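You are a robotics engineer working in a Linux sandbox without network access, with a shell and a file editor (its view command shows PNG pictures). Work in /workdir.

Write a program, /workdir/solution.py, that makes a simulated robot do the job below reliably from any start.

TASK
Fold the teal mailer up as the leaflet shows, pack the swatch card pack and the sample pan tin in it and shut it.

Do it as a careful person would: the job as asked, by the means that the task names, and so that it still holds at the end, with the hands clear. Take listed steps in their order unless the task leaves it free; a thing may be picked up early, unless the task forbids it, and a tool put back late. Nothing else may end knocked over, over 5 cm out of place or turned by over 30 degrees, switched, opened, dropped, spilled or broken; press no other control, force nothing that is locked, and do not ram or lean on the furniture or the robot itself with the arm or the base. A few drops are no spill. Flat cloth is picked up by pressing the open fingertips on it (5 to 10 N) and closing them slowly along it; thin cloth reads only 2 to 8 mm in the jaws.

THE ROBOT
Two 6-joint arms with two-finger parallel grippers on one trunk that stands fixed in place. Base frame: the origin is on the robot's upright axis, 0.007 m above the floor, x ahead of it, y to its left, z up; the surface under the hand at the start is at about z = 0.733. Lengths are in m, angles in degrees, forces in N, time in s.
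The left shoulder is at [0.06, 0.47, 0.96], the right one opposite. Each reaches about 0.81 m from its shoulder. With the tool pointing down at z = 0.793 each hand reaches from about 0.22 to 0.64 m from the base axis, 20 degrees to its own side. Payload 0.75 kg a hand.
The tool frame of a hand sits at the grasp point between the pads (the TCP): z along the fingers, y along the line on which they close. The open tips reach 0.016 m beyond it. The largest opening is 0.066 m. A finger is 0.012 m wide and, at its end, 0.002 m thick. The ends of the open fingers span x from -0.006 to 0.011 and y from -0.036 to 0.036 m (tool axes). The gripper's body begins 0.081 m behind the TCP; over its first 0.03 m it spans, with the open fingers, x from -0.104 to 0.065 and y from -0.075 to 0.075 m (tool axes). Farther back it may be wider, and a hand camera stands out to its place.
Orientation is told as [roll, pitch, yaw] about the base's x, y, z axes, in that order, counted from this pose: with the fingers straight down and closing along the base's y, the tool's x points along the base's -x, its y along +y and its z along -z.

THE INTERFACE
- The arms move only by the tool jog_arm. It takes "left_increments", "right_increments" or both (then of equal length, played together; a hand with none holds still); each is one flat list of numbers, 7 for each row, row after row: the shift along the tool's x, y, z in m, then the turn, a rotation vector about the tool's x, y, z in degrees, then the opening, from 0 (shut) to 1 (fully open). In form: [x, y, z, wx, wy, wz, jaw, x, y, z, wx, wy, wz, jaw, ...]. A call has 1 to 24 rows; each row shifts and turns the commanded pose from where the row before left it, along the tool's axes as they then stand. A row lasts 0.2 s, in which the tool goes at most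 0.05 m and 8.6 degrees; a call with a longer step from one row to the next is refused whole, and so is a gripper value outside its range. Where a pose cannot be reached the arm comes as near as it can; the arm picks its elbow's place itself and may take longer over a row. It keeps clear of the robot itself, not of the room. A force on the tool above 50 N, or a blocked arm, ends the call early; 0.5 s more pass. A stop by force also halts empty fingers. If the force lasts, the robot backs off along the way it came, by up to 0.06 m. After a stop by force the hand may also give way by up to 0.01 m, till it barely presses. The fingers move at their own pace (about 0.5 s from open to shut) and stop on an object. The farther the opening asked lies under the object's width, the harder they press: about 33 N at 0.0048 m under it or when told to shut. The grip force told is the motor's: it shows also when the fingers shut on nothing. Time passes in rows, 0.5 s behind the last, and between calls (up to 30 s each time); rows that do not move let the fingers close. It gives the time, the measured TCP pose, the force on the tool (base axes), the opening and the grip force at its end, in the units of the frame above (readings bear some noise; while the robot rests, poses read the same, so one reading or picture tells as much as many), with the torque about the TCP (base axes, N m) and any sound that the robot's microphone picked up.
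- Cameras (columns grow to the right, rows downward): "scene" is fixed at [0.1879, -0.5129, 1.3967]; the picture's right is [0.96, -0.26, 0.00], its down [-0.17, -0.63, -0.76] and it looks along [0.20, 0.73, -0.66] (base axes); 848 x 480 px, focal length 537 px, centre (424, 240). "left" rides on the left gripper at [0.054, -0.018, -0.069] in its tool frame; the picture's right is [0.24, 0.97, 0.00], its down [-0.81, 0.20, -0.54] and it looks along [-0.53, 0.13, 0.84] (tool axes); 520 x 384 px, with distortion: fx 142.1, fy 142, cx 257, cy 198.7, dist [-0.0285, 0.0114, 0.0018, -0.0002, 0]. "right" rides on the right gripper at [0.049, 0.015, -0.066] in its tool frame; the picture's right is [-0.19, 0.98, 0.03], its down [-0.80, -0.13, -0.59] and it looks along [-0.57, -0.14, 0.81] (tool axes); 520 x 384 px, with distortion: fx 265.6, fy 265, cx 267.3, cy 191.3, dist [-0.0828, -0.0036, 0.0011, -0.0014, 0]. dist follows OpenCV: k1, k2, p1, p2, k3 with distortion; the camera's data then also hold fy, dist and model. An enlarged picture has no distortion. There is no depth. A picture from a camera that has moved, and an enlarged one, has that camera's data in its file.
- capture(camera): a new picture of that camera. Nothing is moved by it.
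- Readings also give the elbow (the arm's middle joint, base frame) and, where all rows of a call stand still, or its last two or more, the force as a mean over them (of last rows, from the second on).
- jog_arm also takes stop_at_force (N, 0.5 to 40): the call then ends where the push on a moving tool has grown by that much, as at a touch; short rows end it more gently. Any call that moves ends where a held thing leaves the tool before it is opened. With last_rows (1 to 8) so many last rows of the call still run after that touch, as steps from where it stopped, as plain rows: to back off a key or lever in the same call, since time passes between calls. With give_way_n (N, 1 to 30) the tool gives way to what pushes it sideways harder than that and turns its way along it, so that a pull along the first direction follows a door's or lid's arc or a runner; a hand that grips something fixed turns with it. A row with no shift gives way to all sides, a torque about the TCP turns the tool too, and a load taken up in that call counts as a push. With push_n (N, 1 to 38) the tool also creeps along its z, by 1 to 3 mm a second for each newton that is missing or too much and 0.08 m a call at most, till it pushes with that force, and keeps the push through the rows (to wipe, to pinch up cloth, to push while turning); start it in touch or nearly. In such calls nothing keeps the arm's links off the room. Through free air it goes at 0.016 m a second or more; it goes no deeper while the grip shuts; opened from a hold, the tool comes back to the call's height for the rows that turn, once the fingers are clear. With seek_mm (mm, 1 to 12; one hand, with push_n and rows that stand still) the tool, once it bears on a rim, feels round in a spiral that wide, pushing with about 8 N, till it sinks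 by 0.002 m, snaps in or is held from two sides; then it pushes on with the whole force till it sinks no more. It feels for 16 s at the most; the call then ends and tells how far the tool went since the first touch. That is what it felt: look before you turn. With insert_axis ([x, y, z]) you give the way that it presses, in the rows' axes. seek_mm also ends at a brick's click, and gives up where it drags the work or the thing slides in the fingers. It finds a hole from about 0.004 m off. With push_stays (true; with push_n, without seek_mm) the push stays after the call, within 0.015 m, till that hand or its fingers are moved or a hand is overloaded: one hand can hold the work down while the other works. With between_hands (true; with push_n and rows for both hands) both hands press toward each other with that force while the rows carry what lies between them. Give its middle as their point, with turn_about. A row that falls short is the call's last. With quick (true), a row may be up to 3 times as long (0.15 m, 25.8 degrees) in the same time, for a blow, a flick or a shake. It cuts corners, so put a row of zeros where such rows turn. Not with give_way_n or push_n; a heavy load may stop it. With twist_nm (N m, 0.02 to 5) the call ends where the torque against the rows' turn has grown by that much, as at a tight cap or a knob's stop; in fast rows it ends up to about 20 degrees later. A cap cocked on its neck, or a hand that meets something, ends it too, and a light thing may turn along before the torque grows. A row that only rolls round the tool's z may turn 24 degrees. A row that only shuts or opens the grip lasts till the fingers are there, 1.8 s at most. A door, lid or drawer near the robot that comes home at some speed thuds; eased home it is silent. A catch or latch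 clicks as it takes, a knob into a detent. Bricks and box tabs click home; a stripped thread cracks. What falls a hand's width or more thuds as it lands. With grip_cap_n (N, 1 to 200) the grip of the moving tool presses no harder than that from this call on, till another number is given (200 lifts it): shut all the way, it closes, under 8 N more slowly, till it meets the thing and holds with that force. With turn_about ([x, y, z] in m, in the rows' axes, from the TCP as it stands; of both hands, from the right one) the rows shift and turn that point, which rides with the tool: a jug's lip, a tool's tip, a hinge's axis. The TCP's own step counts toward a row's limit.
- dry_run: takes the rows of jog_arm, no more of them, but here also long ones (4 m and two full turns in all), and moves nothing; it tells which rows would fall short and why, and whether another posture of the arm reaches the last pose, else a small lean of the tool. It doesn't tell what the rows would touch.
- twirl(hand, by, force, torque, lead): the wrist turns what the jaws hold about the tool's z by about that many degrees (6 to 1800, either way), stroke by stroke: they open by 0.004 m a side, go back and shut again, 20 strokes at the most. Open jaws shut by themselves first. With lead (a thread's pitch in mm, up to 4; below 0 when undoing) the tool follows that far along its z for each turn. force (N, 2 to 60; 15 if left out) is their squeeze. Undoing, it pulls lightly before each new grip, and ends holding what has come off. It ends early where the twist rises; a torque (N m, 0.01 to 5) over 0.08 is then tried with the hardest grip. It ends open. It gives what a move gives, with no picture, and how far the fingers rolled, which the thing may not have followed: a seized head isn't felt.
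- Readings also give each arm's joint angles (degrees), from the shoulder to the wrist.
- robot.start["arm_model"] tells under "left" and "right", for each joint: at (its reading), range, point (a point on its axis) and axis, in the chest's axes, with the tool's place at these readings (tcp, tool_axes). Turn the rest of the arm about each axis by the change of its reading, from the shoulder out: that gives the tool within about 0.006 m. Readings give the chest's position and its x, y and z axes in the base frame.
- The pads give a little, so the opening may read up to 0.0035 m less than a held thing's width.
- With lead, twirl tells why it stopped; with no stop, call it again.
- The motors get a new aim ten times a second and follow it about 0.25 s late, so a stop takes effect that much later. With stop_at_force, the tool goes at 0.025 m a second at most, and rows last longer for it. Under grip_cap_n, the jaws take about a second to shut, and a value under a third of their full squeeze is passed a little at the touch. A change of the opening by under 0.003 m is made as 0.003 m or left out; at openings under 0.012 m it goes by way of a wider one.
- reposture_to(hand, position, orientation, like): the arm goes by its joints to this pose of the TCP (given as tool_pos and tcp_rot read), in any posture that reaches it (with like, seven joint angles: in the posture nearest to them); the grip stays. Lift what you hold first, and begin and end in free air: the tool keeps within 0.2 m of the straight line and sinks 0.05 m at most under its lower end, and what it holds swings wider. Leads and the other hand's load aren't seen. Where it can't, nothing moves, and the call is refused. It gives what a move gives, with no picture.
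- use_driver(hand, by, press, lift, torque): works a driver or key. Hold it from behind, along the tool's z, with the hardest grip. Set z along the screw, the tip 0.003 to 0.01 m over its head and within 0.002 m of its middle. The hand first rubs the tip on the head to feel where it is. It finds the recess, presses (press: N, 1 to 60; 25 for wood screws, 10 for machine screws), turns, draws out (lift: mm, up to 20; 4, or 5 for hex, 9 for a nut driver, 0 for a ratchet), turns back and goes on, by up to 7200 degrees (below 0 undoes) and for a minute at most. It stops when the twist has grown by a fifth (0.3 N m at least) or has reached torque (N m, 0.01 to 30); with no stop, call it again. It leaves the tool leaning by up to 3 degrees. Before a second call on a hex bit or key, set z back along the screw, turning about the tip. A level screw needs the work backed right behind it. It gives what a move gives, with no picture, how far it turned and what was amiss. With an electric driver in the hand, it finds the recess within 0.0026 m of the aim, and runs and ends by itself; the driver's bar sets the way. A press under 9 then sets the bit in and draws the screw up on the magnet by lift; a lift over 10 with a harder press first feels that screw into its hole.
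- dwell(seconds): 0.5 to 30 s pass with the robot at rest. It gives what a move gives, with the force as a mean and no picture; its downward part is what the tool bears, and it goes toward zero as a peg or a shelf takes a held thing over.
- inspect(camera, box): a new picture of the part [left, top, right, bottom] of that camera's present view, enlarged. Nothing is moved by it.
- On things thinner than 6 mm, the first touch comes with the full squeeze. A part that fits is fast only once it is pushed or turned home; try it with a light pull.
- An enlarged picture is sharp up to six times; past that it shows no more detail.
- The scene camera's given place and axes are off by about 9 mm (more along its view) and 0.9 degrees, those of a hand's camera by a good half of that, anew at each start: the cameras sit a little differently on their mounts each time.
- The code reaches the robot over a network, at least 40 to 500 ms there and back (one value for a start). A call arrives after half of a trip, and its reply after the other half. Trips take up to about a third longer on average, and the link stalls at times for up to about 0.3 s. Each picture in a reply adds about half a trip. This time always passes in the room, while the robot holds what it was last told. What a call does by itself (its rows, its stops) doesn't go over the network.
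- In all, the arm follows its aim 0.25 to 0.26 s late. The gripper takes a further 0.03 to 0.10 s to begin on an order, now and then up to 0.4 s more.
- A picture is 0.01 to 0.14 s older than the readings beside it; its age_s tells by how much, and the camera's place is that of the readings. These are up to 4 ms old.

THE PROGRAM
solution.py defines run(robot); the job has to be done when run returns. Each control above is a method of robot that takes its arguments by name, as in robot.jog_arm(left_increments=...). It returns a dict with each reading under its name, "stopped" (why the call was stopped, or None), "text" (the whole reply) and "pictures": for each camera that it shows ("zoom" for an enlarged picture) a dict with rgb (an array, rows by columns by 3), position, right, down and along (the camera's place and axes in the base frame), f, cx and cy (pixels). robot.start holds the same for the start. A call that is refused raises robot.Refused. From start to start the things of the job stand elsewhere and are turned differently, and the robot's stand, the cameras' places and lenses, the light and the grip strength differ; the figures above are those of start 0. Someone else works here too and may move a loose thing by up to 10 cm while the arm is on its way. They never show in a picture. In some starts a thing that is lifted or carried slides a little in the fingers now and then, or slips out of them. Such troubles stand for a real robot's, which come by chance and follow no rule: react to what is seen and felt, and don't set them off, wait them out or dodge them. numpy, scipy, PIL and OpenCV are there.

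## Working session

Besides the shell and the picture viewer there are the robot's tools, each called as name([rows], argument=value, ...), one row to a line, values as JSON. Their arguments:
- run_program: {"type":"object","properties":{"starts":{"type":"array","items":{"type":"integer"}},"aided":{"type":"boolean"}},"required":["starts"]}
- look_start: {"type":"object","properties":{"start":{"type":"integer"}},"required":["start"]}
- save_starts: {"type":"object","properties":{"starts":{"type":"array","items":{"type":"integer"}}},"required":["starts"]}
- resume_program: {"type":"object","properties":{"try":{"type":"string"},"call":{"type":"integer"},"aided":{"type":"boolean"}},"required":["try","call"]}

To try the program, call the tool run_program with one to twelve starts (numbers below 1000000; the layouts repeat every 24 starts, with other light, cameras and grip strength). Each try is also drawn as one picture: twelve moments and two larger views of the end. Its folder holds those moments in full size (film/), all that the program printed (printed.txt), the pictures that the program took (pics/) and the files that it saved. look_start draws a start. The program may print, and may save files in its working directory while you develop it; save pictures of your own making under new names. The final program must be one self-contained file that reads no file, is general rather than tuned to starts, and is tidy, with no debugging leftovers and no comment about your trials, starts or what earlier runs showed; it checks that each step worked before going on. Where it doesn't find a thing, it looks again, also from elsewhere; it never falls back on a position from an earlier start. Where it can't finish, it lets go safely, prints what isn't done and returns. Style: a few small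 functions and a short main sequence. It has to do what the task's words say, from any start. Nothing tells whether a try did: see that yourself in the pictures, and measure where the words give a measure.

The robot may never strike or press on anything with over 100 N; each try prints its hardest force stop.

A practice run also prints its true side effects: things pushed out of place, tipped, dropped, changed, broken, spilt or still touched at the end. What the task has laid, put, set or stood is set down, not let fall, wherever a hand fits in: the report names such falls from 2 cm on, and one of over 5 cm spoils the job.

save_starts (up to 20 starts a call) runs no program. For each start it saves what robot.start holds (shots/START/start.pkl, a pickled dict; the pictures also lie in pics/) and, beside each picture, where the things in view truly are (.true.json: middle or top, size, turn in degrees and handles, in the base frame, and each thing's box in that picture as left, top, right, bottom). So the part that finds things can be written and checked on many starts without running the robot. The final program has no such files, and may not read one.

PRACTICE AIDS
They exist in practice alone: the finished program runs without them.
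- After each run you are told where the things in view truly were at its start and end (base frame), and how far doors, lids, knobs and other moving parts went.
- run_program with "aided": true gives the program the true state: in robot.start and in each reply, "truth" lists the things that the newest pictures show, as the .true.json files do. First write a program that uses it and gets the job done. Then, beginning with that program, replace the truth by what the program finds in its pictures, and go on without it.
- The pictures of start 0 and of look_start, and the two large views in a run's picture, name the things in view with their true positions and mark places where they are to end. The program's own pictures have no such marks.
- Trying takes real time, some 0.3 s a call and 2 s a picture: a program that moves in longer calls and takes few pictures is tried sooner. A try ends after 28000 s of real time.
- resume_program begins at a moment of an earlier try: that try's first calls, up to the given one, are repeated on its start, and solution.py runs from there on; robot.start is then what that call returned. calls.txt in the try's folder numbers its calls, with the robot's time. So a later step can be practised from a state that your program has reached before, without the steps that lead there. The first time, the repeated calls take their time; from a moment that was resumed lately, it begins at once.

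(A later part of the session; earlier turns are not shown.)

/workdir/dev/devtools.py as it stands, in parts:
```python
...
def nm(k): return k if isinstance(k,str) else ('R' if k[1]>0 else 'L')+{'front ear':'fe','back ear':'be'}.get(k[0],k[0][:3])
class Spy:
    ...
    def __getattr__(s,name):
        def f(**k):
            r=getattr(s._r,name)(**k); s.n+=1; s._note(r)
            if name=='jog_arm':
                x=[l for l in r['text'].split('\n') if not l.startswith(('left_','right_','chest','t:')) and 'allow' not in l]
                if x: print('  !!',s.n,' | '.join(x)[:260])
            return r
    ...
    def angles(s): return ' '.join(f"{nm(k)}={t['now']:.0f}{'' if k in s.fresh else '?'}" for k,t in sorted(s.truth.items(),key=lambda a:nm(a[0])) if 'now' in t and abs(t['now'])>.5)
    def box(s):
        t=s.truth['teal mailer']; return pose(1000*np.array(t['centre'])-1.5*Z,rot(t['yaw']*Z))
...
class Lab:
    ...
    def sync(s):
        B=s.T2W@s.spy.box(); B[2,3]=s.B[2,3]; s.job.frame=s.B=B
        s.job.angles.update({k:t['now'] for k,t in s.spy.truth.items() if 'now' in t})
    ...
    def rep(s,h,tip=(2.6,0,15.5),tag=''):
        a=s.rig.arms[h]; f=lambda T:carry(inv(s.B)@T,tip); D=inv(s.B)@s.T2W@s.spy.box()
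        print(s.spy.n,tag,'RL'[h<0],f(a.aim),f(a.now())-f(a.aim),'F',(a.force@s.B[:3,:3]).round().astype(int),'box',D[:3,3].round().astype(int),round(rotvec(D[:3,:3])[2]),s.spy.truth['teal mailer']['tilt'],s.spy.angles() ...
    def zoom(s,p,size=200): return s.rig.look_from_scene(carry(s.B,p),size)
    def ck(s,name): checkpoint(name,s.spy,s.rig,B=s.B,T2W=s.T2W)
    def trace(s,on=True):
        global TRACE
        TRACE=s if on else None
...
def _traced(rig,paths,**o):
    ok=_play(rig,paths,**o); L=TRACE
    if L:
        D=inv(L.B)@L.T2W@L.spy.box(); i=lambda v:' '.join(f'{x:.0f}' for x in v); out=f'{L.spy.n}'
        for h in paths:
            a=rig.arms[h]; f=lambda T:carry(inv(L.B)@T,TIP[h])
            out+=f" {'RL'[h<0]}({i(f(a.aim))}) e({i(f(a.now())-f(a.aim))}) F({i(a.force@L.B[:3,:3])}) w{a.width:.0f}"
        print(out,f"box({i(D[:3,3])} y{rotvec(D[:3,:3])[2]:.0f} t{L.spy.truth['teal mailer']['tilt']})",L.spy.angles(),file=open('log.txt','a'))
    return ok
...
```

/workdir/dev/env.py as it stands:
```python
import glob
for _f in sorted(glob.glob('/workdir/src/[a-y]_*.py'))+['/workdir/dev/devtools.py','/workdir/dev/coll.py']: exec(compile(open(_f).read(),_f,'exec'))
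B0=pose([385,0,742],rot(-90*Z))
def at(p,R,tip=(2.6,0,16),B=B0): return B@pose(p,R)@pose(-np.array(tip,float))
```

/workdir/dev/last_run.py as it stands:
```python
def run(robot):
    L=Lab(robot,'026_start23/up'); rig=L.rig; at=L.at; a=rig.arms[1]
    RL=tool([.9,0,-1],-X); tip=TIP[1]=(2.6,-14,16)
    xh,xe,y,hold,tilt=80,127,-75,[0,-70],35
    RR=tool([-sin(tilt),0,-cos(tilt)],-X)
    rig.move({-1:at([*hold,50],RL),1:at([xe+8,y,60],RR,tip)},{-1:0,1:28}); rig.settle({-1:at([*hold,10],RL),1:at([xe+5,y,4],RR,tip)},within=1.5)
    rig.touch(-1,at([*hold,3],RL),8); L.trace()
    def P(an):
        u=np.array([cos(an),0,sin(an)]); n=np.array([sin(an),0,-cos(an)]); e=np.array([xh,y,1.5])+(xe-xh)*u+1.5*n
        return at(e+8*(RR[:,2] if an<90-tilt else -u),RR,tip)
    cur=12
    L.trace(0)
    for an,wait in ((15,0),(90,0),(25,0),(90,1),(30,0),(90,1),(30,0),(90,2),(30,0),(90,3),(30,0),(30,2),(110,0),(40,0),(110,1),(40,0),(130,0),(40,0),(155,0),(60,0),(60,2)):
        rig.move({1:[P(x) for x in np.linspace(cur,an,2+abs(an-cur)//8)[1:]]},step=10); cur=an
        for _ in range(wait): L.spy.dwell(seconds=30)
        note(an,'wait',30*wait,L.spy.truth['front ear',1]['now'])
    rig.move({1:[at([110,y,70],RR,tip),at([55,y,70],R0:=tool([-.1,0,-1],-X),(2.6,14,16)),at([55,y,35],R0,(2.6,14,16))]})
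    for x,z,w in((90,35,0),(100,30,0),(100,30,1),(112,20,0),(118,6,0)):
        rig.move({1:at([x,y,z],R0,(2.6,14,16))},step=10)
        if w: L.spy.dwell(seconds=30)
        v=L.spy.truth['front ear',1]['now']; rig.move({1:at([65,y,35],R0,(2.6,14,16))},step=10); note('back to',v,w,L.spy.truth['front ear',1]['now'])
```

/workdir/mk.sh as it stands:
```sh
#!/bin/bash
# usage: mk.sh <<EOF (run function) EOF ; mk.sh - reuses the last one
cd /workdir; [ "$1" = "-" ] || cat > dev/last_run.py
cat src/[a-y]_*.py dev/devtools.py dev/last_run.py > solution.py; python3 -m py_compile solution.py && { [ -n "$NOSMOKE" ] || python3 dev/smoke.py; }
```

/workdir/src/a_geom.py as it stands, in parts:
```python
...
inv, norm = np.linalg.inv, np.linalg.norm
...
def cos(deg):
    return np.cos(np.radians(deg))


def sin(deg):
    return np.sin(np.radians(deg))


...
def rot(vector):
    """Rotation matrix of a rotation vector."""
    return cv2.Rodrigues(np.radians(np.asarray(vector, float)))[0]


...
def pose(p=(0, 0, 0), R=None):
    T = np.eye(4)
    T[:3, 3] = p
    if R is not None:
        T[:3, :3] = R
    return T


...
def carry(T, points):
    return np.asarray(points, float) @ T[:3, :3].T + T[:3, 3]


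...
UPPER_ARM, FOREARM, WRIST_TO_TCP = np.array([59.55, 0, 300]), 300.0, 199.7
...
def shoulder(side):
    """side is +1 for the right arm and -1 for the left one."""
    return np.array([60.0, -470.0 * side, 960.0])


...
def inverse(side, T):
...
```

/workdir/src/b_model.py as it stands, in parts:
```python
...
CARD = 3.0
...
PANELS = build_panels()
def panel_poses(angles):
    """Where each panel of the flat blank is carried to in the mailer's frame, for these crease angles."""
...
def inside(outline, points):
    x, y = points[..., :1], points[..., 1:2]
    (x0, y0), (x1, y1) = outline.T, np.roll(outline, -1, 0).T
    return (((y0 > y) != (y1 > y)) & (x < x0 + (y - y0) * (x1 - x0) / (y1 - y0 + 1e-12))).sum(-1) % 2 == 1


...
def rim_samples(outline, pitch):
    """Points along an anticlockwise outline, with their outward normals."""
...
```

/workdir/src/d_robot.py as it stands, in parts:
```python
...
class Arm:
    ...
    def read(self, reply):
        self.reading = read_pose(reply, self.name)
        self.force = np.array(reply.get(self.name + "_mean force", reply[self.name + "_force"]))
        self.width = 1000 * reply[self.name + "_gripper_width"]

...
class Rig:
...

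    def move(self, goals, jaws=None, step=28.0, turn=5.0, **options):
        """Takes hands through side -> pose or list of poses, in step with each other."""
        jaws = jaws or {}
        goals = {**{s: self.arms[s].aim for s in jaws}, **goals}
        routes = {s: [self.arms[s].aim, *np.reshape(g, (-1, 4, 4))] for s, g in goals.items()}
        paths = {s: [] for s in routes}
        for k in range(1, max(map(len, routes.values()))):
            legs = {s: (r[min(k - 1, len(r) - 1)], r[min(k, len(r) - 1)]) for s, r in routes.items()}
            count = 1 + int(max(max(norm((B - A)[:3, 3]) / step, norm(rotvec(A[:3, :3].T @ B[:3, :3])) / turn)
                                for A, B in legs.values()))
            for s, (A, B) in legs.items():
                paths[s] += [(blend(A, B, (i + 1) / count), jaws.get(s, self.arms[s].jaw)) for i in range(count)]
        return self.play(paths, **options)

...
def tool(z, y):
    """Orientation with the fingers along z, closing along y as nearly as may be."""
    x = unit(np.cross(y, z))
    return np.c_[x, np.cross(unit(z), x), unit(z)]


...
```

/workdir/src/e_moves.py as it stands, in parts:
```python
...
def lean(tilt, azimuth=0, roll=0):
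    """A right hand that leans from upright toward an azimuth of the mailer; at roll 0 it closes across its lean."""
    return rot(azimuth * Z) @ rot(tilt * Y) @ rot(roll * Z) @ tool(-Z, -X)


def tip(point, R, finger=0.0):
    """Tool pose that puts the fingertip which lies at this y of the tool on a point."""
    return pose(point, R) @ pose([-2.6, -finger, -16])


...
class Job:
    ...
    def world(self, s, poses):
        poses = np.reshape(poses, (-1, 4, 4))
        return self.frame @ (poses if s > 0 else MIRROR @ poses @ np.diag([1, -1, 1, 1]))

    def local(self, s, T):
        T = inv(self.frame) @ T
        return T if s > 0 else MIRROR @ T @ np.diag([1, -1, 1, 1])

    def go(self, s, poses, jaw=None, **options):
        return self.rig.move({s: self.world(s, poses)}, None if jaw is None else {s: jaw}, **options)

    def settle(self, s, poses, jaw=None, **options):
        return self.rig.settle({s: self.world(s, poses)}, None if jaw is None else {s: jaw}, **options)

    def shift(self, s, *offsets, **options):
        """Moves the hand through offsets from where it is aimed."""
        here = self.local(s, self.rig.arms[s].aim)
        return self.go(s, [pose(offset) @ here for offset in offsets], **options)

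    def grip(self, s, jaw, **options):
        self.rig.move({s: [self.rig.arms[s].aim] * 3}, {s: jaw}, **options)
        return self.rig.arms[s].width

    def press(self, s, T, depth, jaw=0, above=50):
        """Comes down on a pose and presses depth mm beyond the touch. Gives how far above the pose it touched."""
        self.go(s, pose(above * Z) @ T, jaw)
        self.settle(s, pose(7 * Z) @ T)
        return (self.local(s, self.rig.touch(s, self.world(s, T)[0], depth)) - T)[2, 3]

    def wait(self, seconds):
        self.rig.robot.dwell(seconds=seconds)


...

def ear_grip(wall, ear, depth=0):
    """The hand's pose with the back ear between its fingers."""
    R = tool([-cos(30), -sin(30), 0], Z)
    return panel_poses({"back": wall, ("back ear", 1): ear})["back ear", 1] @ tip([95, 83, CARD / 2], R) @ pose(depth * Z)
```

View /workdir/runs/026_start23/film.png

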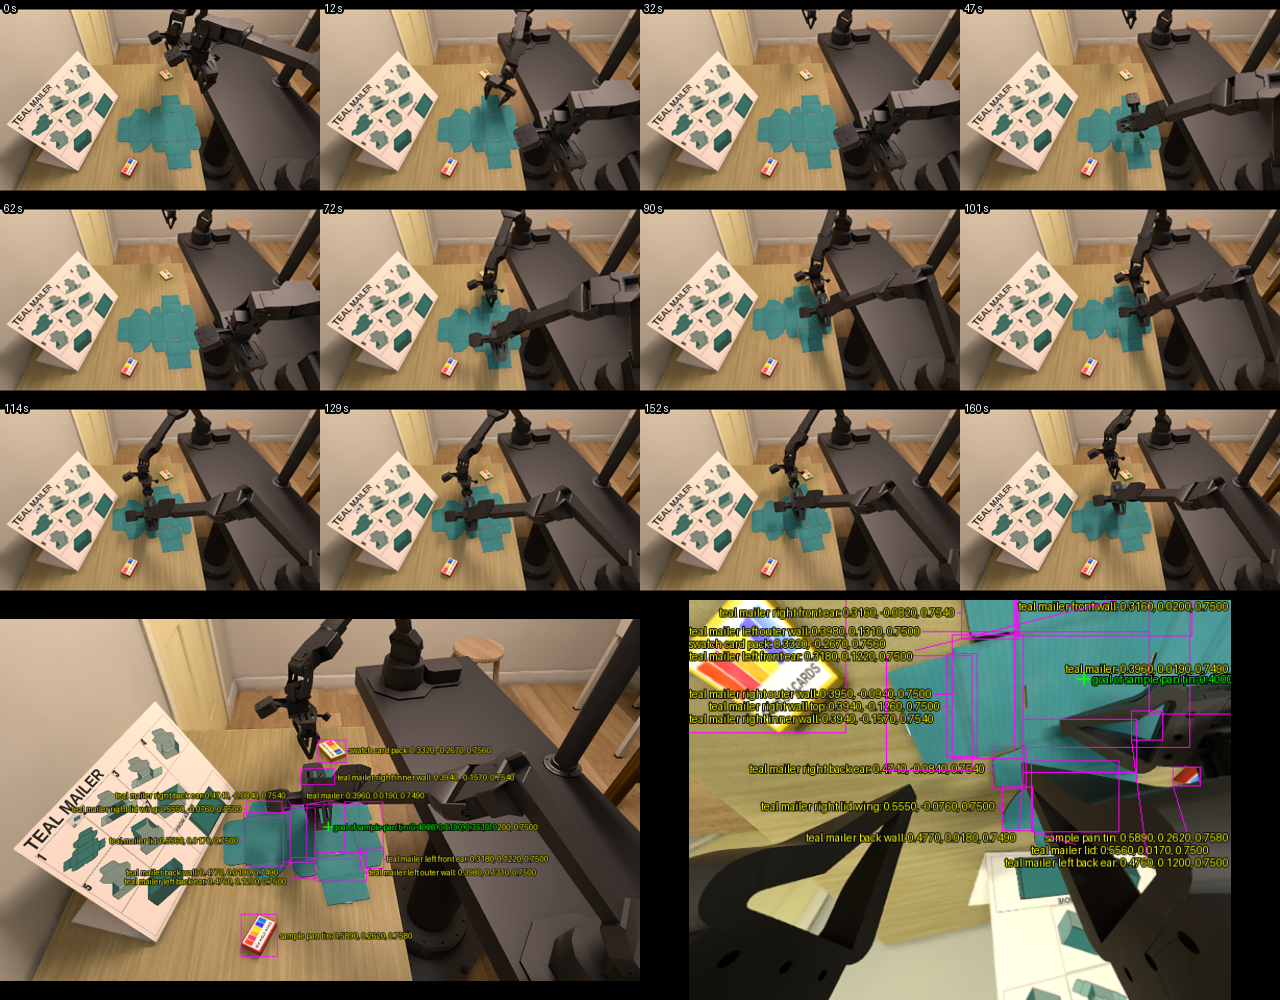

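```bash
cd /workdir && cat > dev/coll.py <<'E'
# clearance model (dev only): needs a_geom, b_model
from scipy.spatial import ConvexHull
from scipy.optimize import minimize
def _box(lo,hi): return np.array([[x,y,z] for x in(lo[0],hi[0]) for y in(lo[1],hi[1]) for z in(lo[2],hi[2])],float)
# the finger from 20 mm behind its tip on
_FING=np.array([[x,y,z] for z,xs,ys in((-4,(-9.6,11.9),(1.5,10)),(-36,(-21,18.5),(4,23)),(-53,(-27.5,27),(6,26)),(-74,(-20,20),(6,26))) for x in xs for y in ys],float)
_PARTS={'rail':_box((-20,-75,-105),(20,75,-74)),'body':_box((-40,-25,-135),(20,25,-86)),'d405':_box((-112,-22,-139),(-63,22,-94)),'cam':_box((20,-30,-100),(63,30,-73)),
 'wrist':np.array([[35*cos(a),35*sin(a),z] for a in range(0,360,45) for z in(-135,-225)]),'f+':_FING,'f-':_FING*[1,-1,1]}
_HULL={k:ConvexHull(v) for k,v in _PARTS.items()}
_EQ={k:np.unique(h.equations.round(5),axis=0) for k,h in _HULL.items()}
_SURF={k:np.unique(np.vstack([np.linspace(h.points[t[i]],h.points[t[i-1]],6) for t in h.simplices for i in range(3)]).round(1),axis=0) for k,h in _HULL.items()}
def _sh(k,jaw): return {'f+':.5,'f-':-.5}.get(k,0)*jaw*Y
def _grid(o):
    g=np.stack(np.meshgrid(*[np.arange(a+2,b,9) for a,b in zip(o.min(0),o.max(0))]),-1).reshape(-1,2)
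    g=np.vstack([g[inside(o,g)],o,rim_samples(o,5)[0][:,:2]]); return np.c_[g,np.full(len(g),1.5)]
_PP={k:_grid(v[3]) for k,v in PANELS.items()}
_NAMES=list(_PP); _CUT=np.cumsum([0]+[len(_PP[n]) for n in _NAMES])[:-1]; _CACHE={}
def _cloud(angles):
    key=tuple(sorted((nm(k),round(float(v),1)) for k,v in angles.items()))
    if key not in _CACHE:
        P=panel_poses(angles); _CACHE[key]=np.vstack([carry(P[n],_PP[n]) for n in _NAMES])
    return _CACHE[key]
def forearm(side,T):
    q=inverse(side,T); R=rot(side*q[0]*Z)@rot(q[1]*Y); e=shoulder(side)+R@UPPER_ARM
    return np.linspace(e,T[:3,3]-WRIST_TO_TCP*T[:3,2],8)
def clearances(side,T,jaw,B,angles,other=None):
    out={}; Ti=inv(T); pts=carry(Ti@B,_cloud(angles))
    if other: op=carry(Ti@other[0],np.vstack([v+_sh(k,other[1]) for k,v in _SURF.items()]))
    for k,E in _EQ.items():
        d=np.minimum.reduceat((E[:,:3]@(pts-_sh(k,jaw)).T+E[:,3:]).max(0),_CUT)-1.5
        for n,v in zip(_NAMES,d): out[k,nm(n)]=v
        w=carry(T,_SURF[k]+_sh(k,jaw)); out[k,'table']=w[:,2].min()-B[2,3]; out[k,'platform']=np.maximum(w[:,0]-173,w[:,2]-833).min()
        if other: out[k,'other']=(E[:,:3]@(op-_sh(k,jaw)).T+E[:,3:]).max(0).min()
    out['arm','mailer']=norm(carry(Ti,forearm(side,T))[:,None]-pts[::9],axis=2).min()-35
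    q=inverse(side,T)
    for n,v in(('q1',69-q[1]),('q2',q[2]-25),('q3',170-abs(q[3])),('q4lo',q[4]-8),('q4hi',124-q[4]),('q5',173-abs(q[5]))): out['joint',n]=v
    return out
def worst(c,n=3,lim=12): return ' '.join(f'{a}/{b}={v:.0f}' for (a,b),v in sorted(c.items(),key=lambda t:t[1]*wt(t[0]))[:n] if v*wt((a,b))<lim)
def wt(k): return 4 if k[0] in('f+','f-') and k[1]!='other' else 1.5 if k[0]=='joint' else 1
def margin(c): return min(v*wt(k) for k,v in c.items())
def W(s,T,B=None): return Job(None,B0 if B is None else B).world(s,T)[0]
def search(states,ranges,n=250,top=3,cap=25,seed=0):
    """states(v) -> [(side, world pose, jaw, B, angles, other)]; prints the v with the most clearance"""
    rng=np.random.default_rng(seed); lo,hi=np.array(ranges,float).T
    def f(v):
        m=np.array([min(margin(clearances(*s)),cap) for s in states(np.clip(v,lo,hi))]); return -(m.min()+.1*m.mean())
    c=sorted(rng.uniform(lo,hi,(n,len(lo))),key=f); res=[]; used=[]
    for v in c:
        if any((abs(v-u)<.25*(hi-lo)+1e-6).all() for u in used): continue
        used.append(v); r=minimize(f,v,method='Nelder-Mead',options=dict(maxfev=40*len(v),initial_simplex=np.vstack([v,v+np.diag(.08*(hi-lo)+1e-3)])))
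        v=np.clip(r.x,lo,hi); print(v.round(),f'{-r.fun/1.1:.0f}',' | '.join(worst(clearances(*s),2,20) for s in states(v)))
        if len(used)>=top: break
E
cat > /tmp/a.py <<'E'
exec(open('/workdir/dev/env.py').read())
t=time.time()
B=pose([350,0,742],rot(-90*Z))
def st(v):
    out=[]
    for w in(60,90,120,150):
        A={'back':w,('back ear',1):50}; p=carry(panel_poses(A)['back'],[v[3],102,-2])
        out.append((1,W(1,tip(p,lean(*v[:3])),B),0,B,A,None))
    return out
search(st,[(0,70),(0,90),(-180,180),(55,70)]); print(time.time()-t)
print('holder')
def st(v):
    return [(-1,W(-1,tip([v[3],v[4],3],lean(*v[:3])),B),0,B,{'back':w},None) for w in(90,120,135,155)]
search(st,[(0,70),(-90,90),(-180,180),(90,110),(0,40)])
E
python3 /tmp/a.py
```

```text
[ 60.  49. -50.  70.] -3 cam/Rwin=-4 f+/Rwin=-1 | joint/q1=5 d405/table=19 | d405/table=14 joint/q1=9 | d405/table=-4 joint/q1=10
[30. 54. 36. 70.] -7 body/tuck=-9 d405/tuck=-9 | rail/Rwin=2 f+/Rwin=1 |  | 
[ 66.  45. -36.  64.] -4 joint/q1=-3 f+/Rwin=-1 | joint/q1=4 d405/table=18 | joint/q1=8 d405/table=13 | d405/table=-4 rail/table=-2
2.6754038333892822
holder
[ 46. -29. 145. 110.   4.] 13 rail/table=13 f-/Lout=3 | rail/table=13 f-/Lout=3 | body/Lwin=13 rail/table=13 | rail/table=13 f-/Lout=3
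[ 49.  -8.   0. 110.   0.] 5 rail/table=5 rail/Linn=15 | rail/Lwin=5 rail/table=5 | rail/table=5 rail/Linn=15 | rail/table=5 f-/Lbe=1
[ 53. -15. 149. 110.  21.] -5 rail/table=-1 rail/Linn=4 | rail/table=-1 rail/Linn=4 | f+/Lbe=-1 rail/table=-1 | f+/Lbe=-1 rail/table=-1
```

```bash
cd /workdir && cat > /tmp/a.py <<'E'
exec(open('/workdir/dev/env.py').read())
B=pose([380,0,742],rot(-90*Z))
print('holder')
def st(v):
    return [(-1,W(-1,tip([v[3],v[4],3],lean(v[0],v[1],f)),B),50,B,{'back':w,('back ear',-1):0},None) for w in(0,120,135,145,158)]
for f in(0,180): search(st,[(0,60),(-60,60),(100,135),(0,20)],n=100,top=2)
H=W(-1,tip([125,15,3],lean(40,0,0)),B)
for w in(55,75,95,120,155):
    def st(v):
        A={'back':w,('back ear',1):25*(w<100)}; p=carry(panel_poses(A)['back'],[50,100,-1])
        return [(1,W(1,tip(p,lean(*v[:3])),B),0,B,A,(H,50))]
    print('wall',w); search(st,[(0,70),(0,90),(-180,180)],n=300,top=3)
print('crank')
def st(v):
    out=[]
    for w,e in((0,v[1]),(30,v[1]),(60,v[2]),(90,v[3]),(110,10)):
        A={'back':w,('back ear',1):e}
        out.append((1,W(1,panel_poses(A)['back ear',1]@tip([100,90,1.5],tool([-cos(v[0]),-sin(v[0]),0],Z)),B),12,B,A,(H,50)))
    return out
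search(st,[(0,45),(40,55),(20,55),(10,40)],n=100,top=2)
E
python3 /tmp/a.py
```

```text
holderTraceback (most recent call last):
  File "/tmp/a.py", line 6, in <module>
    for f in(0,180): search(st,[(0,60),(-60,60),(100,135),(0,20)],n=100,top=2)
                     ~~~~~~^^^^^^^^^^^^^^^^^^^^^^^^^^^^^^^^^^^^^^^^^^^^^^^^^^^
  File "/workdir/dev/coll.py", line 47, in search
    c=sorted(rng.uniform(lo,hi,(n,len(lo))),key=f); res=[]; used=[]
  File "/workdir/dev/coll.py", line 46, in f
    m=np.array([min(margin(clearances(*s)),cap) for s in states(np.clip(v,lo,hi))]); return -(m.min()+.1*m.mean())
                                                         ~~~~~~^^^^^^^^^^^^^^^^^^
  File "/tmp/a.py", line 5, in st
    return [(-1,W(-1,tip([v[3],v[4],3],lean(v[0],v[1],f)),B),50,B,{'back':w,('back ear',-1):0},None) for w in(0,120,135,145,158)]
                               ~^^^
IndexError: index 4 is out of bounds for axis 0 with size 4
```

```bash
cd /workdir && sed -i 's/tip(\[v\[3\],v\[4\],3\]/tip([v[2],v[3],3]/' /tmp/a.py && python3 /tmp/a.py
```

```text
holder
[ 30.  33. 135.   9.] 2 f+/Linn=1 f+/table=3 | rail/Lwin=2 f+/Linn=1 | f+/Linn=1 f+/table=3 | f+/Linn=1 f+/table=3 | f+/Linn=1 f+/table=3
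[ 29.  -1. 135.   6.] 1 f+/Linn=1 f+/table=3 | rail/Lwin=1 f+/Linn=1 | f-/Lbe=0 f+/Linn=1 | f+/Linn=1 f+/table=3 | f+/Linn=1 f+/table=3
[ 30.  33. 135.   9.] 2 f-/Linn=1 f-/table=3 | rail/Lwin=2 f-/Linn=1 | f-/Linn=1 f-/table=3 | f-/Linn=1 f-/table=3 | f-/Linn=1 f-/table=3
[ 32.  16. 130.   4.] -0 f-/Linn=-0 f-/table=1 | rail/Lwin=-0 f-/Linn=-0 | f-/Linn=-0 f-/table=1 | f-/Linn=-0 f-/table=1 | f-/Linn=-0 f-/table=1
wall 55
[  5.   0. 135.] -1 f-/lid=-0 rail/tuck=-1
[ 0. 66. 57.] -4 rail/tuck=-4 rail/lid=-2
[  5.   1. 133.] -1 f-/lid=-0 rail/tuck=-1
wall 75
[ 70.  34. -16.] -0 joint/q1=-0 f+/lid=-0
[ 64.  41. 146.] -3 joint/q1=-2 f+/back=-1
[  67.   38. -131.] -2 rail/Rwin=-2 joint/q1=-1
wall 95
[ 40.  51. 143.] 10 f+/lid=3 joint/q1=7
[69. 30. -5.] 11 cam/Rwin=11 joint/q1=7
[ 60.  39. 180.] 9 f-/Rwin=2 joint/q1=6
wall 120
[ 34.  44. 132.] 25 
[ 40.  41. -74.] 23 
[ 42.  39. 180.] 25 
wall 155
[ 9. 60. 53.] 25 
[ 43.  35. 179.] 25 
[ 42.  30. -39.] 25 
crank
[23. 50. 42. 11.] 1 joint/q1=7 |  |  | cam/Rinn=13 | joint/q5=0 cam/Rinn=0
[23. 50. 38. 10.] 1 joint/q1=7 |  |  | cam/Rinn=13 | joint/q5=0 cam/Rinn=0
```

```bash
cd /workdir && python3 - <<'E'
import re
s=open('src/e_moves.py').read()
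s=s.replace('at roll 0 it closes across its lean','at roll 0 it closes along its lean')
s=s[:s.index('def ear_grip')]+'''def ear_grip(wall, ear):
    """The hand's pose with the back ear between its fingers."""
    R = tool([-cos(25), -sin(25), 0], Z)
    return panel_poses({"back": wall, ("back ear", 1): ear})["back ear", 1] @ tip([106, 85, CARD / 2], R)


'''
open('src/e_moves.py','w').write(s)
E
./mk.sh <<'E'
def run(robot):
    L=Lab(robot,'026_start23/up'); rig=L.rig; job=L.job; L.trace()
    job.shift(1,40*Z); job.shift(-1,40*Z)
    job.press(-1,tip([0,70,3],lean(42)),6)
    G=ear_grip(0,50); R=G[:3,:3]; TIP[1]=(2.6,-10,16)
    job.go(1,tip([135,88,50],R,-10),20); job.settle(1,tip([135,88,4],R,-10))
    job.go(1,[tip([120,86,4],R,-10)]+[tip([80+r*cos(a),85,1.5+r*sin(a)],R,-10) for a,r in((15,38),(25,34),(35,30),(46,26))],step=5)
    TIP[1]=(2.6,0,16)
    job.go(1,[G]*3,0); job.shift(-1,60*Z); L.zoom([60,80,30])
    for w,e in((10,50),(30,50),(45,47),(60,42),(75,28),(90,12),(105,8)):
        job.go(1,pose(-1.5*Z)@ear_grip(w,e),step=5,turn=3)
    job.wait(20); L.zoom([0,60,60],300); L.rep(1); L.ck('crank')
    L.sync(); RL=lean(38,45,140); w0=job.angles['back']
    P=lambda w,d=0,r=101:tip(carry(panel_poses({'back':w})['back'],[45,r,-d]),RL)
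    job.go(-1,[tip([170,60,120],RL),tip([150,130,120],RL),P(w0,30,115)]); job.settle(-1,P(w0,8))
    job.go(-1,P(w0+3),step=3); job.go(-1,P(w0+6,0,98),step=3); L.zoom([0,60,60],300)
    job.grip(1,30); job.go(1,job.local(1,rig.arms[1].aim)@pose(-50*Z))
    for w in(120,130,140,150): job.go(-1,P(w,0,98),step=3)
    job.wait(20); L.zoom([0,60,60],300); L.rep(-1)
    for w in(130,110,90,80): job.go(-1,P(w,0,101),step=5)
    L.rep(-1)
E
```

```text
Traceback (most recent call last):
  File "/workdir/dev/smoke.py", line 31, in <module>
    with contextlib.redirect_stdout(io.StringIO()): run(m)
                                                    ~~~^^^
  File "<string>", line 676, in run
  File "<string>", line 569, in press
  File "<string>", line 553, in go
  File "<string>", line 403, in move
  File "<string>", line 663, in _traced
  File "<string>", line 382, in play
  File "<string>", line 612, in f
  File "/workdir/dev/smoke.py", line 15, in jog_arm
    assert norm(row[:3])<=.05 and norm(row[3:6])<=8.6,(s.n,h,row)
           ^^^^^^^^^^^^^^^^^^^^^^^^^^^^^^^^^^^^^^^^^^
AssertionError: (3, 'left', array([-0. ,  0. ,  0. , -1.1,  1.4, -1.7,  0. ]))
```

```bash
cd /workdir && sed -i 's/step=28.0, turn=5.0/step=18.0, turn=5.0/' src/d_robot.py && ./mk.sh -
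```

```text
smoke ok 46 [((27, 'left'), array([  27.,   80.,   12.,   36.,   99., -158.])), ((28, 'left'), array([  30.,   85.,   12.,   37.,   93., -158.])), ((29, 'left'), array([  31.,   81.,   12.,   37.,   95., -156.])), ((30, 'left'), array([  30.,   85.,   12.,   37.,   95., -156.])), ((31, 'left'), array([  31.,   80.,   12.,   37.,   95., -156.])), ((32, 'left'), array([  30.,   84.,   13.,   37.,   95., -156.]))]
```

resume_program(try="026_start23", call=95, aided=true)

```text
start 23: the program ran to its end; ended at 270 s after 46 calls; force stops 0; side effects: none; picture: runs/029_start23/film.png
truly, at the start (base frame, m): teal mailer middle [0.37, 0.098, 0.749], turned -97.0 degrees; swatch card pack middle [0.332, -0.267, 0.756], turned 110.0 degrees; teal mailer inside top [0.374, 0.097, 0.751], turned -97.0 degrees; sample pan tin middle [0.589, 0.262, 0.758], turned -125.0 degrees; teal mailer right inner wall middle [0.349, -0.077, 0.749], turned to -0.0 degrees (shut 90.0, open 0.0); teal mailer right wall top middle [0.353, -0.046, 0.749], turned to -0.0 degrees (shut 90.0, open 0.0); teal mailer right outer wall middle [0.357, -0.014, 0.749], turned to -0.0 degrees (shut 90.0, open 0.0); teal mailer right front ear middle [0.279, 0.005, 0.749], turned to -0.0 degrees (shut 90.0, open 0.0); teal mailer right back ear middle [0.436, -0.013, 0.749], turned to 0.0 degrees (shut 90.0, open 0.0); teal mailer right lid wing middle [0.518, -0.013, 0.749], turned to 0.0 degrees (shut 90.0, open 0.0); teal mailer left front ear middle [0.303, 0.209, 0.749], turned to -0.0 degrees (shut 90.0, open 0.0); teal mailer front wall middle [0.29, 0.107, 0.749], turned to -0.0 degrees (shut 90.0, open 0.0); teal mailer back wall middle [0.45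, 0.088, 0.749], turned to -0.0 degrees (shut 90.0, open 0.0); teal mailer left outer wall middle [0.383, 0.21, 0.749], turned to -0.0 degrees (shut 90.0, open 0.0); teal mailer left wall top middle [0.387, 0.242, 0.749], turned to -0.0 degrees (shut 90.0, open 0.0); teal mailer left inner wall middle [0.391, 0.273, 0.749], turned to -0.0 degrees (shut 90.0, open 0.0)
truly, at the end (base frame, m): teal mailer middle [0.459, 0.04, 0.749], turned -133.0 degrees; swatch card pack middle [0.332, -0.267, 0.756], turned 110.0 degrees; sample pan tin middle [0.589, 0.262, 0.758], turned -125.0 degrees; teal mailer right back ear middle [0.439, -0.08, 0.772], turned to 1.6 degrees (shut 90.0, open 0.0); teal mailer left front ear middle [0.471, 0.169, 0.75], turned to 0.5 degrees (shut 90.0, open 0.0); teal mailer right lid wing middle [0.481, -0.107, 0.836], turned to 0.0 degrees (shut 90.0, open 0.0); teal mailer left outer wall middle [0.535, 0.123, 0.75], turned to 0.8 degrees (shut 90.0, open 0.0); teal mailer front wall middle [0.4, 0.095, 0.75], turned to 0.4 degrees (shut 90.0, open 0.0); teal mailer right inner wall middle [0.34, -0.089, 0.755], turned to 10.3 degrees (shut 90.0, open 0.0); teal mailer right wall top middle [0.361, -0.066, 0.75], turned to -0.5 degrees (shut 90.0, open 0.0); teal mailer left wall top middle [0.557, 0.147, 0.75], turned to 0.6 degrees (shut 90.0, open 0.0); teal mailer right outer wall middle [0.383, -0.042, 0.75], turned to 0.2 degrees (shut 90.0, open 0.0); teal mailer left back ear middle [0.578, 0.07, 0.772], turned to 0.1 degrees (shut 90.0, open 0.0); teal mailer left inner wall middle [0.579, 0.17, 0.751], turned to 0.4 degrees (shut 90.0, open 0.0); teal mailer back wall middle [0.509, -0.006, 0.773], turned to 54.9 degrees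 (shut 90.0, open 0.0); teal mailer left lid wing middle [0.608, 0.03, 0.836], turned to -1.2 degrees (shut 90.0, open 0.0)
truly, parts that move: teal mailer right inner wall turns from 90 (shut) to 0 (open) degrees: -0 at the start, -0 to 10.3 on the way, 10.3 at the end; teal mailer right wall top turns from 90 (shut) to 0 (open) degrees: -0 at the start, -0.5 to -0 on the way, -0.5 at the end; teal mailer right outer wall turns from 90 (shut) to 0 (open) degrees: -0 at the start, -0 to 8.1 on the way, 0.2 at the end; teal mailer right front ear turns from 90 (shut) to 0 (open) degrees: -0 at the start, -0 to 12 on the way, 12 at the end; teal mailer right back ear turns from 90 (shut) to 0 (open) degrees: 0 at the start, -31 to 49.7 on the way, 1.6 at the end; teal mailer right lid wing turns from 90 (shut) to 0 (open) degrees: 0 at the start, 0 to 0 on the way, 0 at the end; teal mailer left front ear turns from 90 (shut) to 0 (open) degrees: -0 at the start, -0 to 0.5 on the way, 0.5 at the end; teal mailer front wall turns from 90 (shut) to 0 (open) degrees: -0 at the start, -0 to 0.4 on the way, 0.4 at the end
as far as the arm can: row 1 (row 1: joint 2, 6 at its end (1 is at the shoulder); short by 0.009 m and 0.0 degrees)
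  !! 124 left hand out of reach, approached as far as the arm can: row 1 (row 1: joint 2, 6 at its end (1 is at the shoulder); short by 0.009 m and 0.0 degrees)
  !! 125 left hand out of reach, approached as far as the arm can: row 1 (row 1: joint 2, 6 at its end (1 is at the shoulder); short by 0.009 m and 1.0 degrees)
  !! 126 left hand out of reach, approached as far as the arm can: row 1 (row 1: joint 2, 6 at its end (1 is at the shoulder); short by 0.009 m and 1.0 degrees)
  !! 127 left hand out of reach, approached as far as the arm can: row 5 (row 5: joint 2, 6 at its end (1 is at the shoulder); short by 0.004 m and 1.0 degrees)
  !! 128 left hand out of reach, approached as far as the arm can: row 4 (row 4: joint 2, 6 at its end (1 is at the shoulder); short by 0.004 m and 1.0 degrees)
  !! 132 left hand out of reach, approached as far as the arm can: row 4 (row 4: joint 2, 6 at its end (1 is at the shoulder); short by 0.004 m and 1.0 degrees)
  !! 133 left hand out of reach, approached as far as the arm can: row 4 (row 4: joint 2, 6 at its end (1 is at the shoulder); short by 0.004 m and 1.0 degrees)
  !! 134 left hand out of reach, approached as far as the arm can: row 2 (row 2: joint 2, 6 at its end (1 is at the shoulder); short by 0.004 m and 0.0 degrees)
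  !! 135 left hand out of reach, approached as far as the arm can: row 3 (row 3: joint 2, 6 at its end (1 is at the shoulder); short by 0.004 m and 1.0 degrees)
137  L [-96.7 -14.2  64.9] [0. 0. 0.] F [-1 -6  3] box [-17  13   0] -16 0 Lout=1 Ltop=1 Lwin=-1? Rbe=2 Rfe=12? Rinn=10 back=55 lid=-4? tuck=-1?
  !! 138 left hand out of reach, approached as far as the arm can: row 2 (row 2: joint 2, 6 at its end (1 is at the shoulder); short by 0.005 m and 1.0 degrees)
  !! 139 left hand out of reach, approached as far as the arm can: row 1 (row 1: joint 2, 6 at its end (1 is at the shoulder); short by 0.004 m and 0.0 degrees)
  !! 140 left hand out of reach, approached as far as the arm can: row 1 (row 1: joint 2, 6 at its end (1 is at the shoulder); short by 0.004 m and 0.0 degrees)
  !! 141 left hand out of reach, approached as far as the arm can: row 1 (row 1: joint 2, 6 at its end (1 is at the shoulder); short by 0.004 m and 0.0 degrees)
141  L [-85.3 -15.1  54. ] [0. 0. 0.] F [-1 -6  0] box [-17  13   0] -16 0 Lout=1 Ltop=1 Lwin=-1? Rbe=2 Rfe=12? Rinn=10 back=55 lid=-4? tuck=-1?
```

```bash
cd /workdir && ./lg
```

```text
96 R(163 27 151) e(0 2 -1) F(0 0 -4) w66 box(0 0 0 y0 t0) Rbe=13 Rfe=12 Rinn=10
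97 L(60 27 86) e(0 -1 -2) F(-1 -1 -5) w0 box(0 0 0 y0 t0) Rbe=13 Rfe=12 Rinn=10
98 L(0 70 53) e(-1 0 -3) F(3 2 2) w0 box(0 0 0 y0 t0) Rbe=13 Rfe=12? Rinn=10
99 L(0 70 10) e(-2 -1 -3) F(-6 -8 4) w0 box(0 0 0 y0 t0) Rbe=13 Rfe=12? Rinn=10
100 L(0 70 10) e(0 1 1) F(1 0 -4) w0 box(0 0 0 y0 t0) Rbe=13 Rfe=12? Rinn=10
101 L(0 70 3) e(-1 1 2) F(-9 -10 6) w0 box(1 0 1 y0 t0) Rbe=13 Rfe=12? Rinn=10
102 L(0 70 1) e(0 1 3) F(-9 -10 8) w0 box(1 0 1 y0 t0) Rbe=13 Rfe=12? Rinn=10
103 L(0 70 -2) e(0 2 6) F(-11 -12 11) w0 box(1 1 1 y0 t0) Rbe=13 Rfe=12? Rinn=10
104 R(135 88 50) e(-1 0 -1) F(5 -13 2) w20 box(1 1 1 y0 t0) Rbe=13 Rfe=12? Rinn=10
105 R(135 88 4) e(-2 1 0) F(8 -17 7) w20 box(1 1 1 y0 t0) Rbe=13 Rfe=12? Rinn=10
106 R(135 88 4) e(-1 0 0) F(-7 14 -5) w20 box(1 1 1 y0 t0) Rbe=13 Rfe=12? Rinn=10
107 R(98 85 20) e(2 2 -2) F(9 -15 3) w20 box(2 1 1 y0 t0) Rbe=46 Rfe=12? Rinn=10
108 R(97 85 21) e(0 3 0) F(-8 17 -2) w2 box(2 2 1 y1 t0) Rbe=50 Rfe=12? Rinn=10
109 L(0 70 58) e(-2 0 -4) F(5 6 -4) w0 box(2 2 1 y1 t0) Rbe=49 Rfe=12? Rinn=10
111 R(97 81 25) e(1 2 1) F(-6 12 -2) w2 box(2 1 0 y0 t0) Rbe=50 Rfe=12? Rinn=10 back=9
112 R(97 71 34) e(2 2 2) F(-4 11 -3) w2 box(2 1 1 y0 t0) Rbe=50 Rfe=12 Rinn=10 back=29
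113 R(98 62 37) e(1 2 2) F(-1 7 0) w2 box(2 0 1 y0 t0) Rbe=47 Rfe=12 Rinn=10 back=44
114 R(99 53 38) e(1 2 3) F(-3 6 -2) w2 box(1 2 1 y-1 t0) Rbe=41 Rfe=12 Rinn=10 back=58 lid=-9 tuck=-2
115 R(103 48 36) e(2 3 3) F(1 0 8) w2 box(-1 6 0 y-4 t0) Rbe=26 Rfe=12 Rinn=10 back=70 lid=-8 tuck=-1
116 R(105 46 34) e(2 5 3) F(4 -5 10) w4 box(-4 12 0 y-8 t0) Rbe=8 Rfe=12 Rinn=10 back=80 lid=-12 tuck=-1
117 R(106 39 31) e(1 4 4) F(2 4 9) w3 box(-13 42 6 y-26 t4) Lwin=-1 Rbe=-15 Rfe=12? Rinn=10 Rout=4 back=98 lid=-9 tuck=-1
120 R(106 39 31) e(0 4 4) F(1 3 9) w2 L(0 70 58) e(2 -3 3) F(4 3 -2) w0 box(-13 44 6 y-26 t4) Rbe=-17 Rfe=12? Rinn=10 Rout=4 back=99 lid=-11 tuck=-1
122 L(-162 -30 88) e(0 0 0) F(-1 12 -1) w0 box(-9 20 12 y-13 t8) Lwin=-1 Rbe=-31 Rfe=12? Rinn=10 Rout=8 back=101 lid=-4 tuck=-1?
123 L(-158 -27 92) e(0 0 0) F(0 -7 -2) w0 box(-9 20 12 y-13 t8) Lwin=-1 Rbe=-31 Rfe=12? Rinn=10 Rout=8 back=101 lid=-4 tuck=-1?
124 L(-152 -26 95) e(0 0 0) F(0 -8 1) w0 box(-9 20 12 y-13 t8) Lwin=-1 Rbe=-31 Rfe=12? Rinn=10 Rout=8 back=102 lid=-4 tuck=-1?
125 L(-145 -24 91) e(0 0 0) F(0 -7 0) w0 box(-9 20 12 y-13 t8) Lwin=-1 Rbe=-31 Rfe=12? Rinn=10 Rout=8 back=102 lid=-4 tuck=-1?
126 L(-139 -23 90) e(0 0 0) F(0 -10 1) w0 box(-9 20 12 y-13 t8) Lwin=-1 Rbe=-31 Rfe=12? Rinn=10 Rout=8 back=102 lid=-4? tuck=-1?
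127 L(-129 -20 81) e(0 0 0) F(-1 5 2) w0 box(-9 20 12 y-13 t8) Lwin=-1 Rbe=-31 Rfe=12? Rinn=10 Rout=8 back=102 lid=-4? tuck=-1?
128 L(-121 -18 77) e(0 0 0) F(0 3 2) w0 box(-9 20 12 y-13 t8) Lwin=-1 Rbe=-31 Rfe=12? Rinn=10 Rout=8 back=102 lid=-4? tuck=-1?
130 R(108 48 31) e(0 -2 -2) F(-1 2 3) w30 box(-17 13 0 y-16 t0) Lout=1 Ltop=1 Lwin=-1? Rbe=2 Rfe=12? Rinn=10 back=56 lid=-4? tuck=-1?
131 R(154 57 50) e(-1 -2 -6) F(-6 2 -7) w30 box(-17 13 0 y-16 t0) Lout=1 Ltop=1 Lwin=-1? Rbe=2 Rfe=12? Rinn=10 back=55 lid=-4? tuck=-1?
132 L(-113 -18 67) e(0 0 0) F(-1 -3 1) w0 box(-17 13 0 y-16 t0) Lout=1 Ltop=1 Lwin=-1? Rbe=2 Rfe=12? Rinn=10 back=55 lid=-4? tuck=-1?
133 L(-106 -17 59) e(0 0 0) F(0 11 -1) w0 box(-17 13 0 y-16 t0) Lout=1 Ltop=1 Lwin=-1? Rbe=2 Rfe=12? Rinn=10 back=55 lid=-4? tuck=-1?
134 L(-102 -15 65) e(0 0 0) F(-1 -10 1) w0 box(-17 13 0 y-16 t0) Lout=1 Ltop=1 Lwin=-1? Rbe=2 Rfe=12? Rinn=10 back=55 lid=-4? tuck=-1?
135 L(-97 -14 64) e(0 0 0) F(-1 -6 3) w0 box(-17 13 0 y-16 t0) Lout=1 Ltop=1 Lwin=-1? Rbe=2 Rfe=12? Rinn=10 back=55 lid=-4? tuck=-1?
138 L(-91 -16 55) e(0 0 0) F(0 9 0) w0 box(-17 13 0 y-16 t0) Lout=1 Ltop=1 Lwin=-1? Rbe=2 Rfe=12? Rinn=10 back=55 lid=-4? tuck=-1?
139 L(-89 -17 49) e(0 0 0) F(0 13 -1) w0 box(-17 13 0 y-16 t0) Lout=1 Ltop=1 Lwin=-1? Rbe=2 Rfe=12? Rinn=10 back=55 lid=-4? tuck=-1?
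140 L(-87 -17 49) e(0 0 0) F(-1 -8 -1) w0 box(-17 13 0 y-16 t0) Lout=1 Ltop=1 Lwin=-1? Rbe=2 Rfe=12? Rinn=10 back=55 lid=-4? tuck=-1?
141 L(-85 -15 54) e(0 0 0) F(-1 -6 0) w0 box(-17 13 0 y-16 t0) Lout=1 Ltop=1 Lwin=-1? Rbe=2 Rfe=12? Rinn=10 back=55 lid=-4? tuck=-1?
```

```bash
cd /workdir; cat > /tmp/a.py <<'E'
exec(open('/workdir/dev/env.py').read())
B=pose([370,-100,742],rot(-90*Z))
print('holder')
def st(v):
    return [(-1,W(-1,tip([v[2],v[3],3],lean(v[0],v[1],f)),B),60,B,{'back':w,('back ear',-1):0},None) for w in(0,120,135,145,158)]
for f in(90,-90): search(st,[(0,60),(-60,60),(100,135),(-20,20)],n=100,top=2)
H=W(-1,tip([125,0,3],lean(45,0,90)),B)
for w in(48,60,75,95,120,155):
    def st(v):
        A={'back':w,('back ear',1):25*(w<100)}; p=carry(panel_poses(A)['back'],[30,102,-1])
        return [(1,W(1,tip(p,lean(*v[:3])),B),0,B,A,(H,60))]
    print('wall',w); search(st,[(0,75),(0,90),(-180,180)],n=400,top=3)
E
python3 /tmp/a.py
```

```text
holder
[ 39.  -0. 134. -19.] 25  |  |  |  | 
[ 41.  -7. 133.  20.] 25  |  |  |  | 
[ 38.  13. 135.  11.] 18 d405/table=18 | cam/Lwin=18 d405/table=18 | d405/table=18 | d405/table=18 | d405/table=18
[ 39. -10. 135. -20.] 17 joint/q4lo=11 d405/table=17 | joint/q4lo=11 cam/Lwin=17 | joint/q4lo=11 d405/table=17 | joint/q4lo=11 d405/table=17 | joint/q4lo=11 d405/table=17
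wall 48
[  0.  50. 130.] 8 cam/tuck=8 cam/lid=8
[  0.  14. 166.] 8 cam/lid=8 cam/tuck=8
[   3.    0. -132.] 4 f+/lid=1 rail/tuck=4
wall 60
[ 70.  47. 131.] -4 f+/lid=-1 joint/q1=-3
[  0.  59. 124.] -8 cam/tuck=-8 cam/lid=-7
[  72.   49. -170.] -10 f-/lid=-2 joint/q1=-7
wall 75
[ 70.  44. 151.] 5 f-/lid=1 joint/q1=3
[64. 50.  6.] 1 rail/lid=1 joint/q1=1
[  70.   45. -180.] 3 f-/lid=1 rail/Rwin=3
wall 95
[ 53.  51. 166.] 19 joint/q1=13 d405/Rwin=19
[54. 54. 19.] 13 rail/Rwin=13 rail/lid=13
[  43.   69. -115.] 12 rail/Rwin=12 joint/q1=8
wall 120
[31. 66. 76.] 25 
[ 43.  54. 166.] 25 
[  32.   76. -151.] 25 
wall 155
[13. 78. 15.] 25 
[  22.   38. -170.] 25 
[ 27.  51. -64.] 25 
```

```bash
cd /workdir && cat > /tmp/a.py <<'E'
exec(open('/workdir/dev/env.py').read())
for c in([375,-80],[380,0]):
  B=pose([*c,742],rot(-90*Z))
  H=W(-1,tip([130,10,3],lean(42,0,90)),B)
  for w,d in((48,8),(70,6),(95,3),(125,0),(155,0)):
    def st(v):
        A={'back':w,('back ear',1):25*(w<100)}; p=carry(panel_poses(A)['back'],[68,98,-d])
        return [(1,W(1,tip(p,lean(*v[:3])),B),0,B,A,(H,60))]
    print('wall',w,end=' '); search(st,[(40,75),(0,60),(140,220)],n=100,top=1)
E
python3 /tmp/a.py
```

```text
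wall 48 [ 69.  44. 214.] -7 f-/Rwin=-2 joint/q1=-5
wall 70 [ 67.  39. 152.] 8 joint/q1=6 f-/Rwin=2
wall 95 [ 52.  49. 161.] 21 
wall 125 [ 41.  49. 213.] 25 
wall 155 [ 41.  49. 213.] 25 
wall 48 [ 72.   9. 140.] -11 f-/Rbe=-3 f+/Rbe=-3
wall 70 [ 68.  29. 214.] 7 d405/table=7 rail/table=7
wall 95 [ 64.  31. 217.] 16 f-/Rbe=4 joint/q1=10
wall 125 [ 44.  40. 192.] 25 
wall 155 [ 44.  40. 192.] 25 
```

```bash
cd /workdir && python3 - <<'E'
s=open('dev/devtools.py').read()
s=s.replace("if x: print('  !!',s.n,' | '.join(x)[:260])","if x:\n                    s.warned=s.__dict__.get('warned',0)+1\n                    if s.warned<4: print('  !!',s.n,' | '.join(x).replace('approached as far as the arm can','').replace('(1 is at the shoulder)','')[:170])")
s=s.replace("""t{L.spy.truth['teal mailer']['tilt']})",L.spy.angles(),file""","""t{L.spy.truth['teal mailer']['tilt']})",L.spy.changes(),file""")
s=s.replace("    def box(s):","""    def changes(s):
        old=s.__dict__.setdefault('shown',{}); out=[]
        for k,t in sorted(s.truth.items(),key=lambda a:nm(a[0])):
            if 'now' in t and abs(t['now']-old.get(k,0))>1.2: old[k]=t['now']; out.append(f"{nm(k)}={t['now']:.0f}")
        return ' '.join(out)
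    def box(s):""")
open('dev/devtools.py','w').write(s)
E
./mk.sh <<'E'
def run(robot):
    L=Lab(robot,'026_start23/up'); rig=L.rig; job=L.job; L.trace()
    job.shift(1,40*Z); job.shift(-1,40*Z)
    job.press(-1,tip([128,10,3],lean(42,0,90)),8,60)
    G=ear_grip(0,50); R=G[:3,:3]; TIP[1]=(2.6,-10,16)
    job.go(1,tip([135,88,50],R,-10),20); job.settle(1,tip([135,88,4],R,-10))
    job.go(1,[tip([120,86,4],R,-10)]+[tip([80+r*cos(a),85,1.5+r*sin(a)],R,-10) for a,r in((15,38),(25,34),(35,30),(46,26))],step=5)
    TIP[1]=(2.6,0,16)
    job.go(1,[G]*3,0)
    for w,e in((30,50),(60,50),(75,42),(90,25),(102,12)):
        job.go(1,pose(-1.5*Z)@ear_grip(w,e),step=5,turn=3)
    job.wait(20); L.zoom([0,60,60],300)
    job.go(1,[ear_grip(85,20),ear_grip(62,28)],step=5,turn=3); job.grip(1,20); job.go(1,ear_grip(62,28)@pose(-45*Z)); job.grip(1,0)
    L.sync()
    def P(w,d=0,x=66):
        f=lambda *v:np.interp(w,[70,95,125],v)
        return tip(carry(panel_poses({'back':w})['back'],[x,99,-d]),lean(f(66,60,44),f(24,27,36),170))
    job.go(1,[P(55,35,140),P(60,25)]); L.zoom([0,60,60],300)
    for w in(60,70,80,90,100,110,120,130,140,150): job.go(1,P(w),step=4)
    job.wait(20); L.zoom([0,60,60],300); L.rep(1)
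    for w in(130,110,90,75): job.go(1,P(w),step=6)
    job.go(1,P(75,10,150)); job.shift(-1,50*Z)
    L.rep(1); L.ck('back')
E
```

```text
smoke ok 45 [((26, 'right'), array([ 16.,  60.,  74.,  81.,  75., 175.])), ((27, 'right'), array([ 24.,  69.,  49.,  74.,  78., 166.]))]
```

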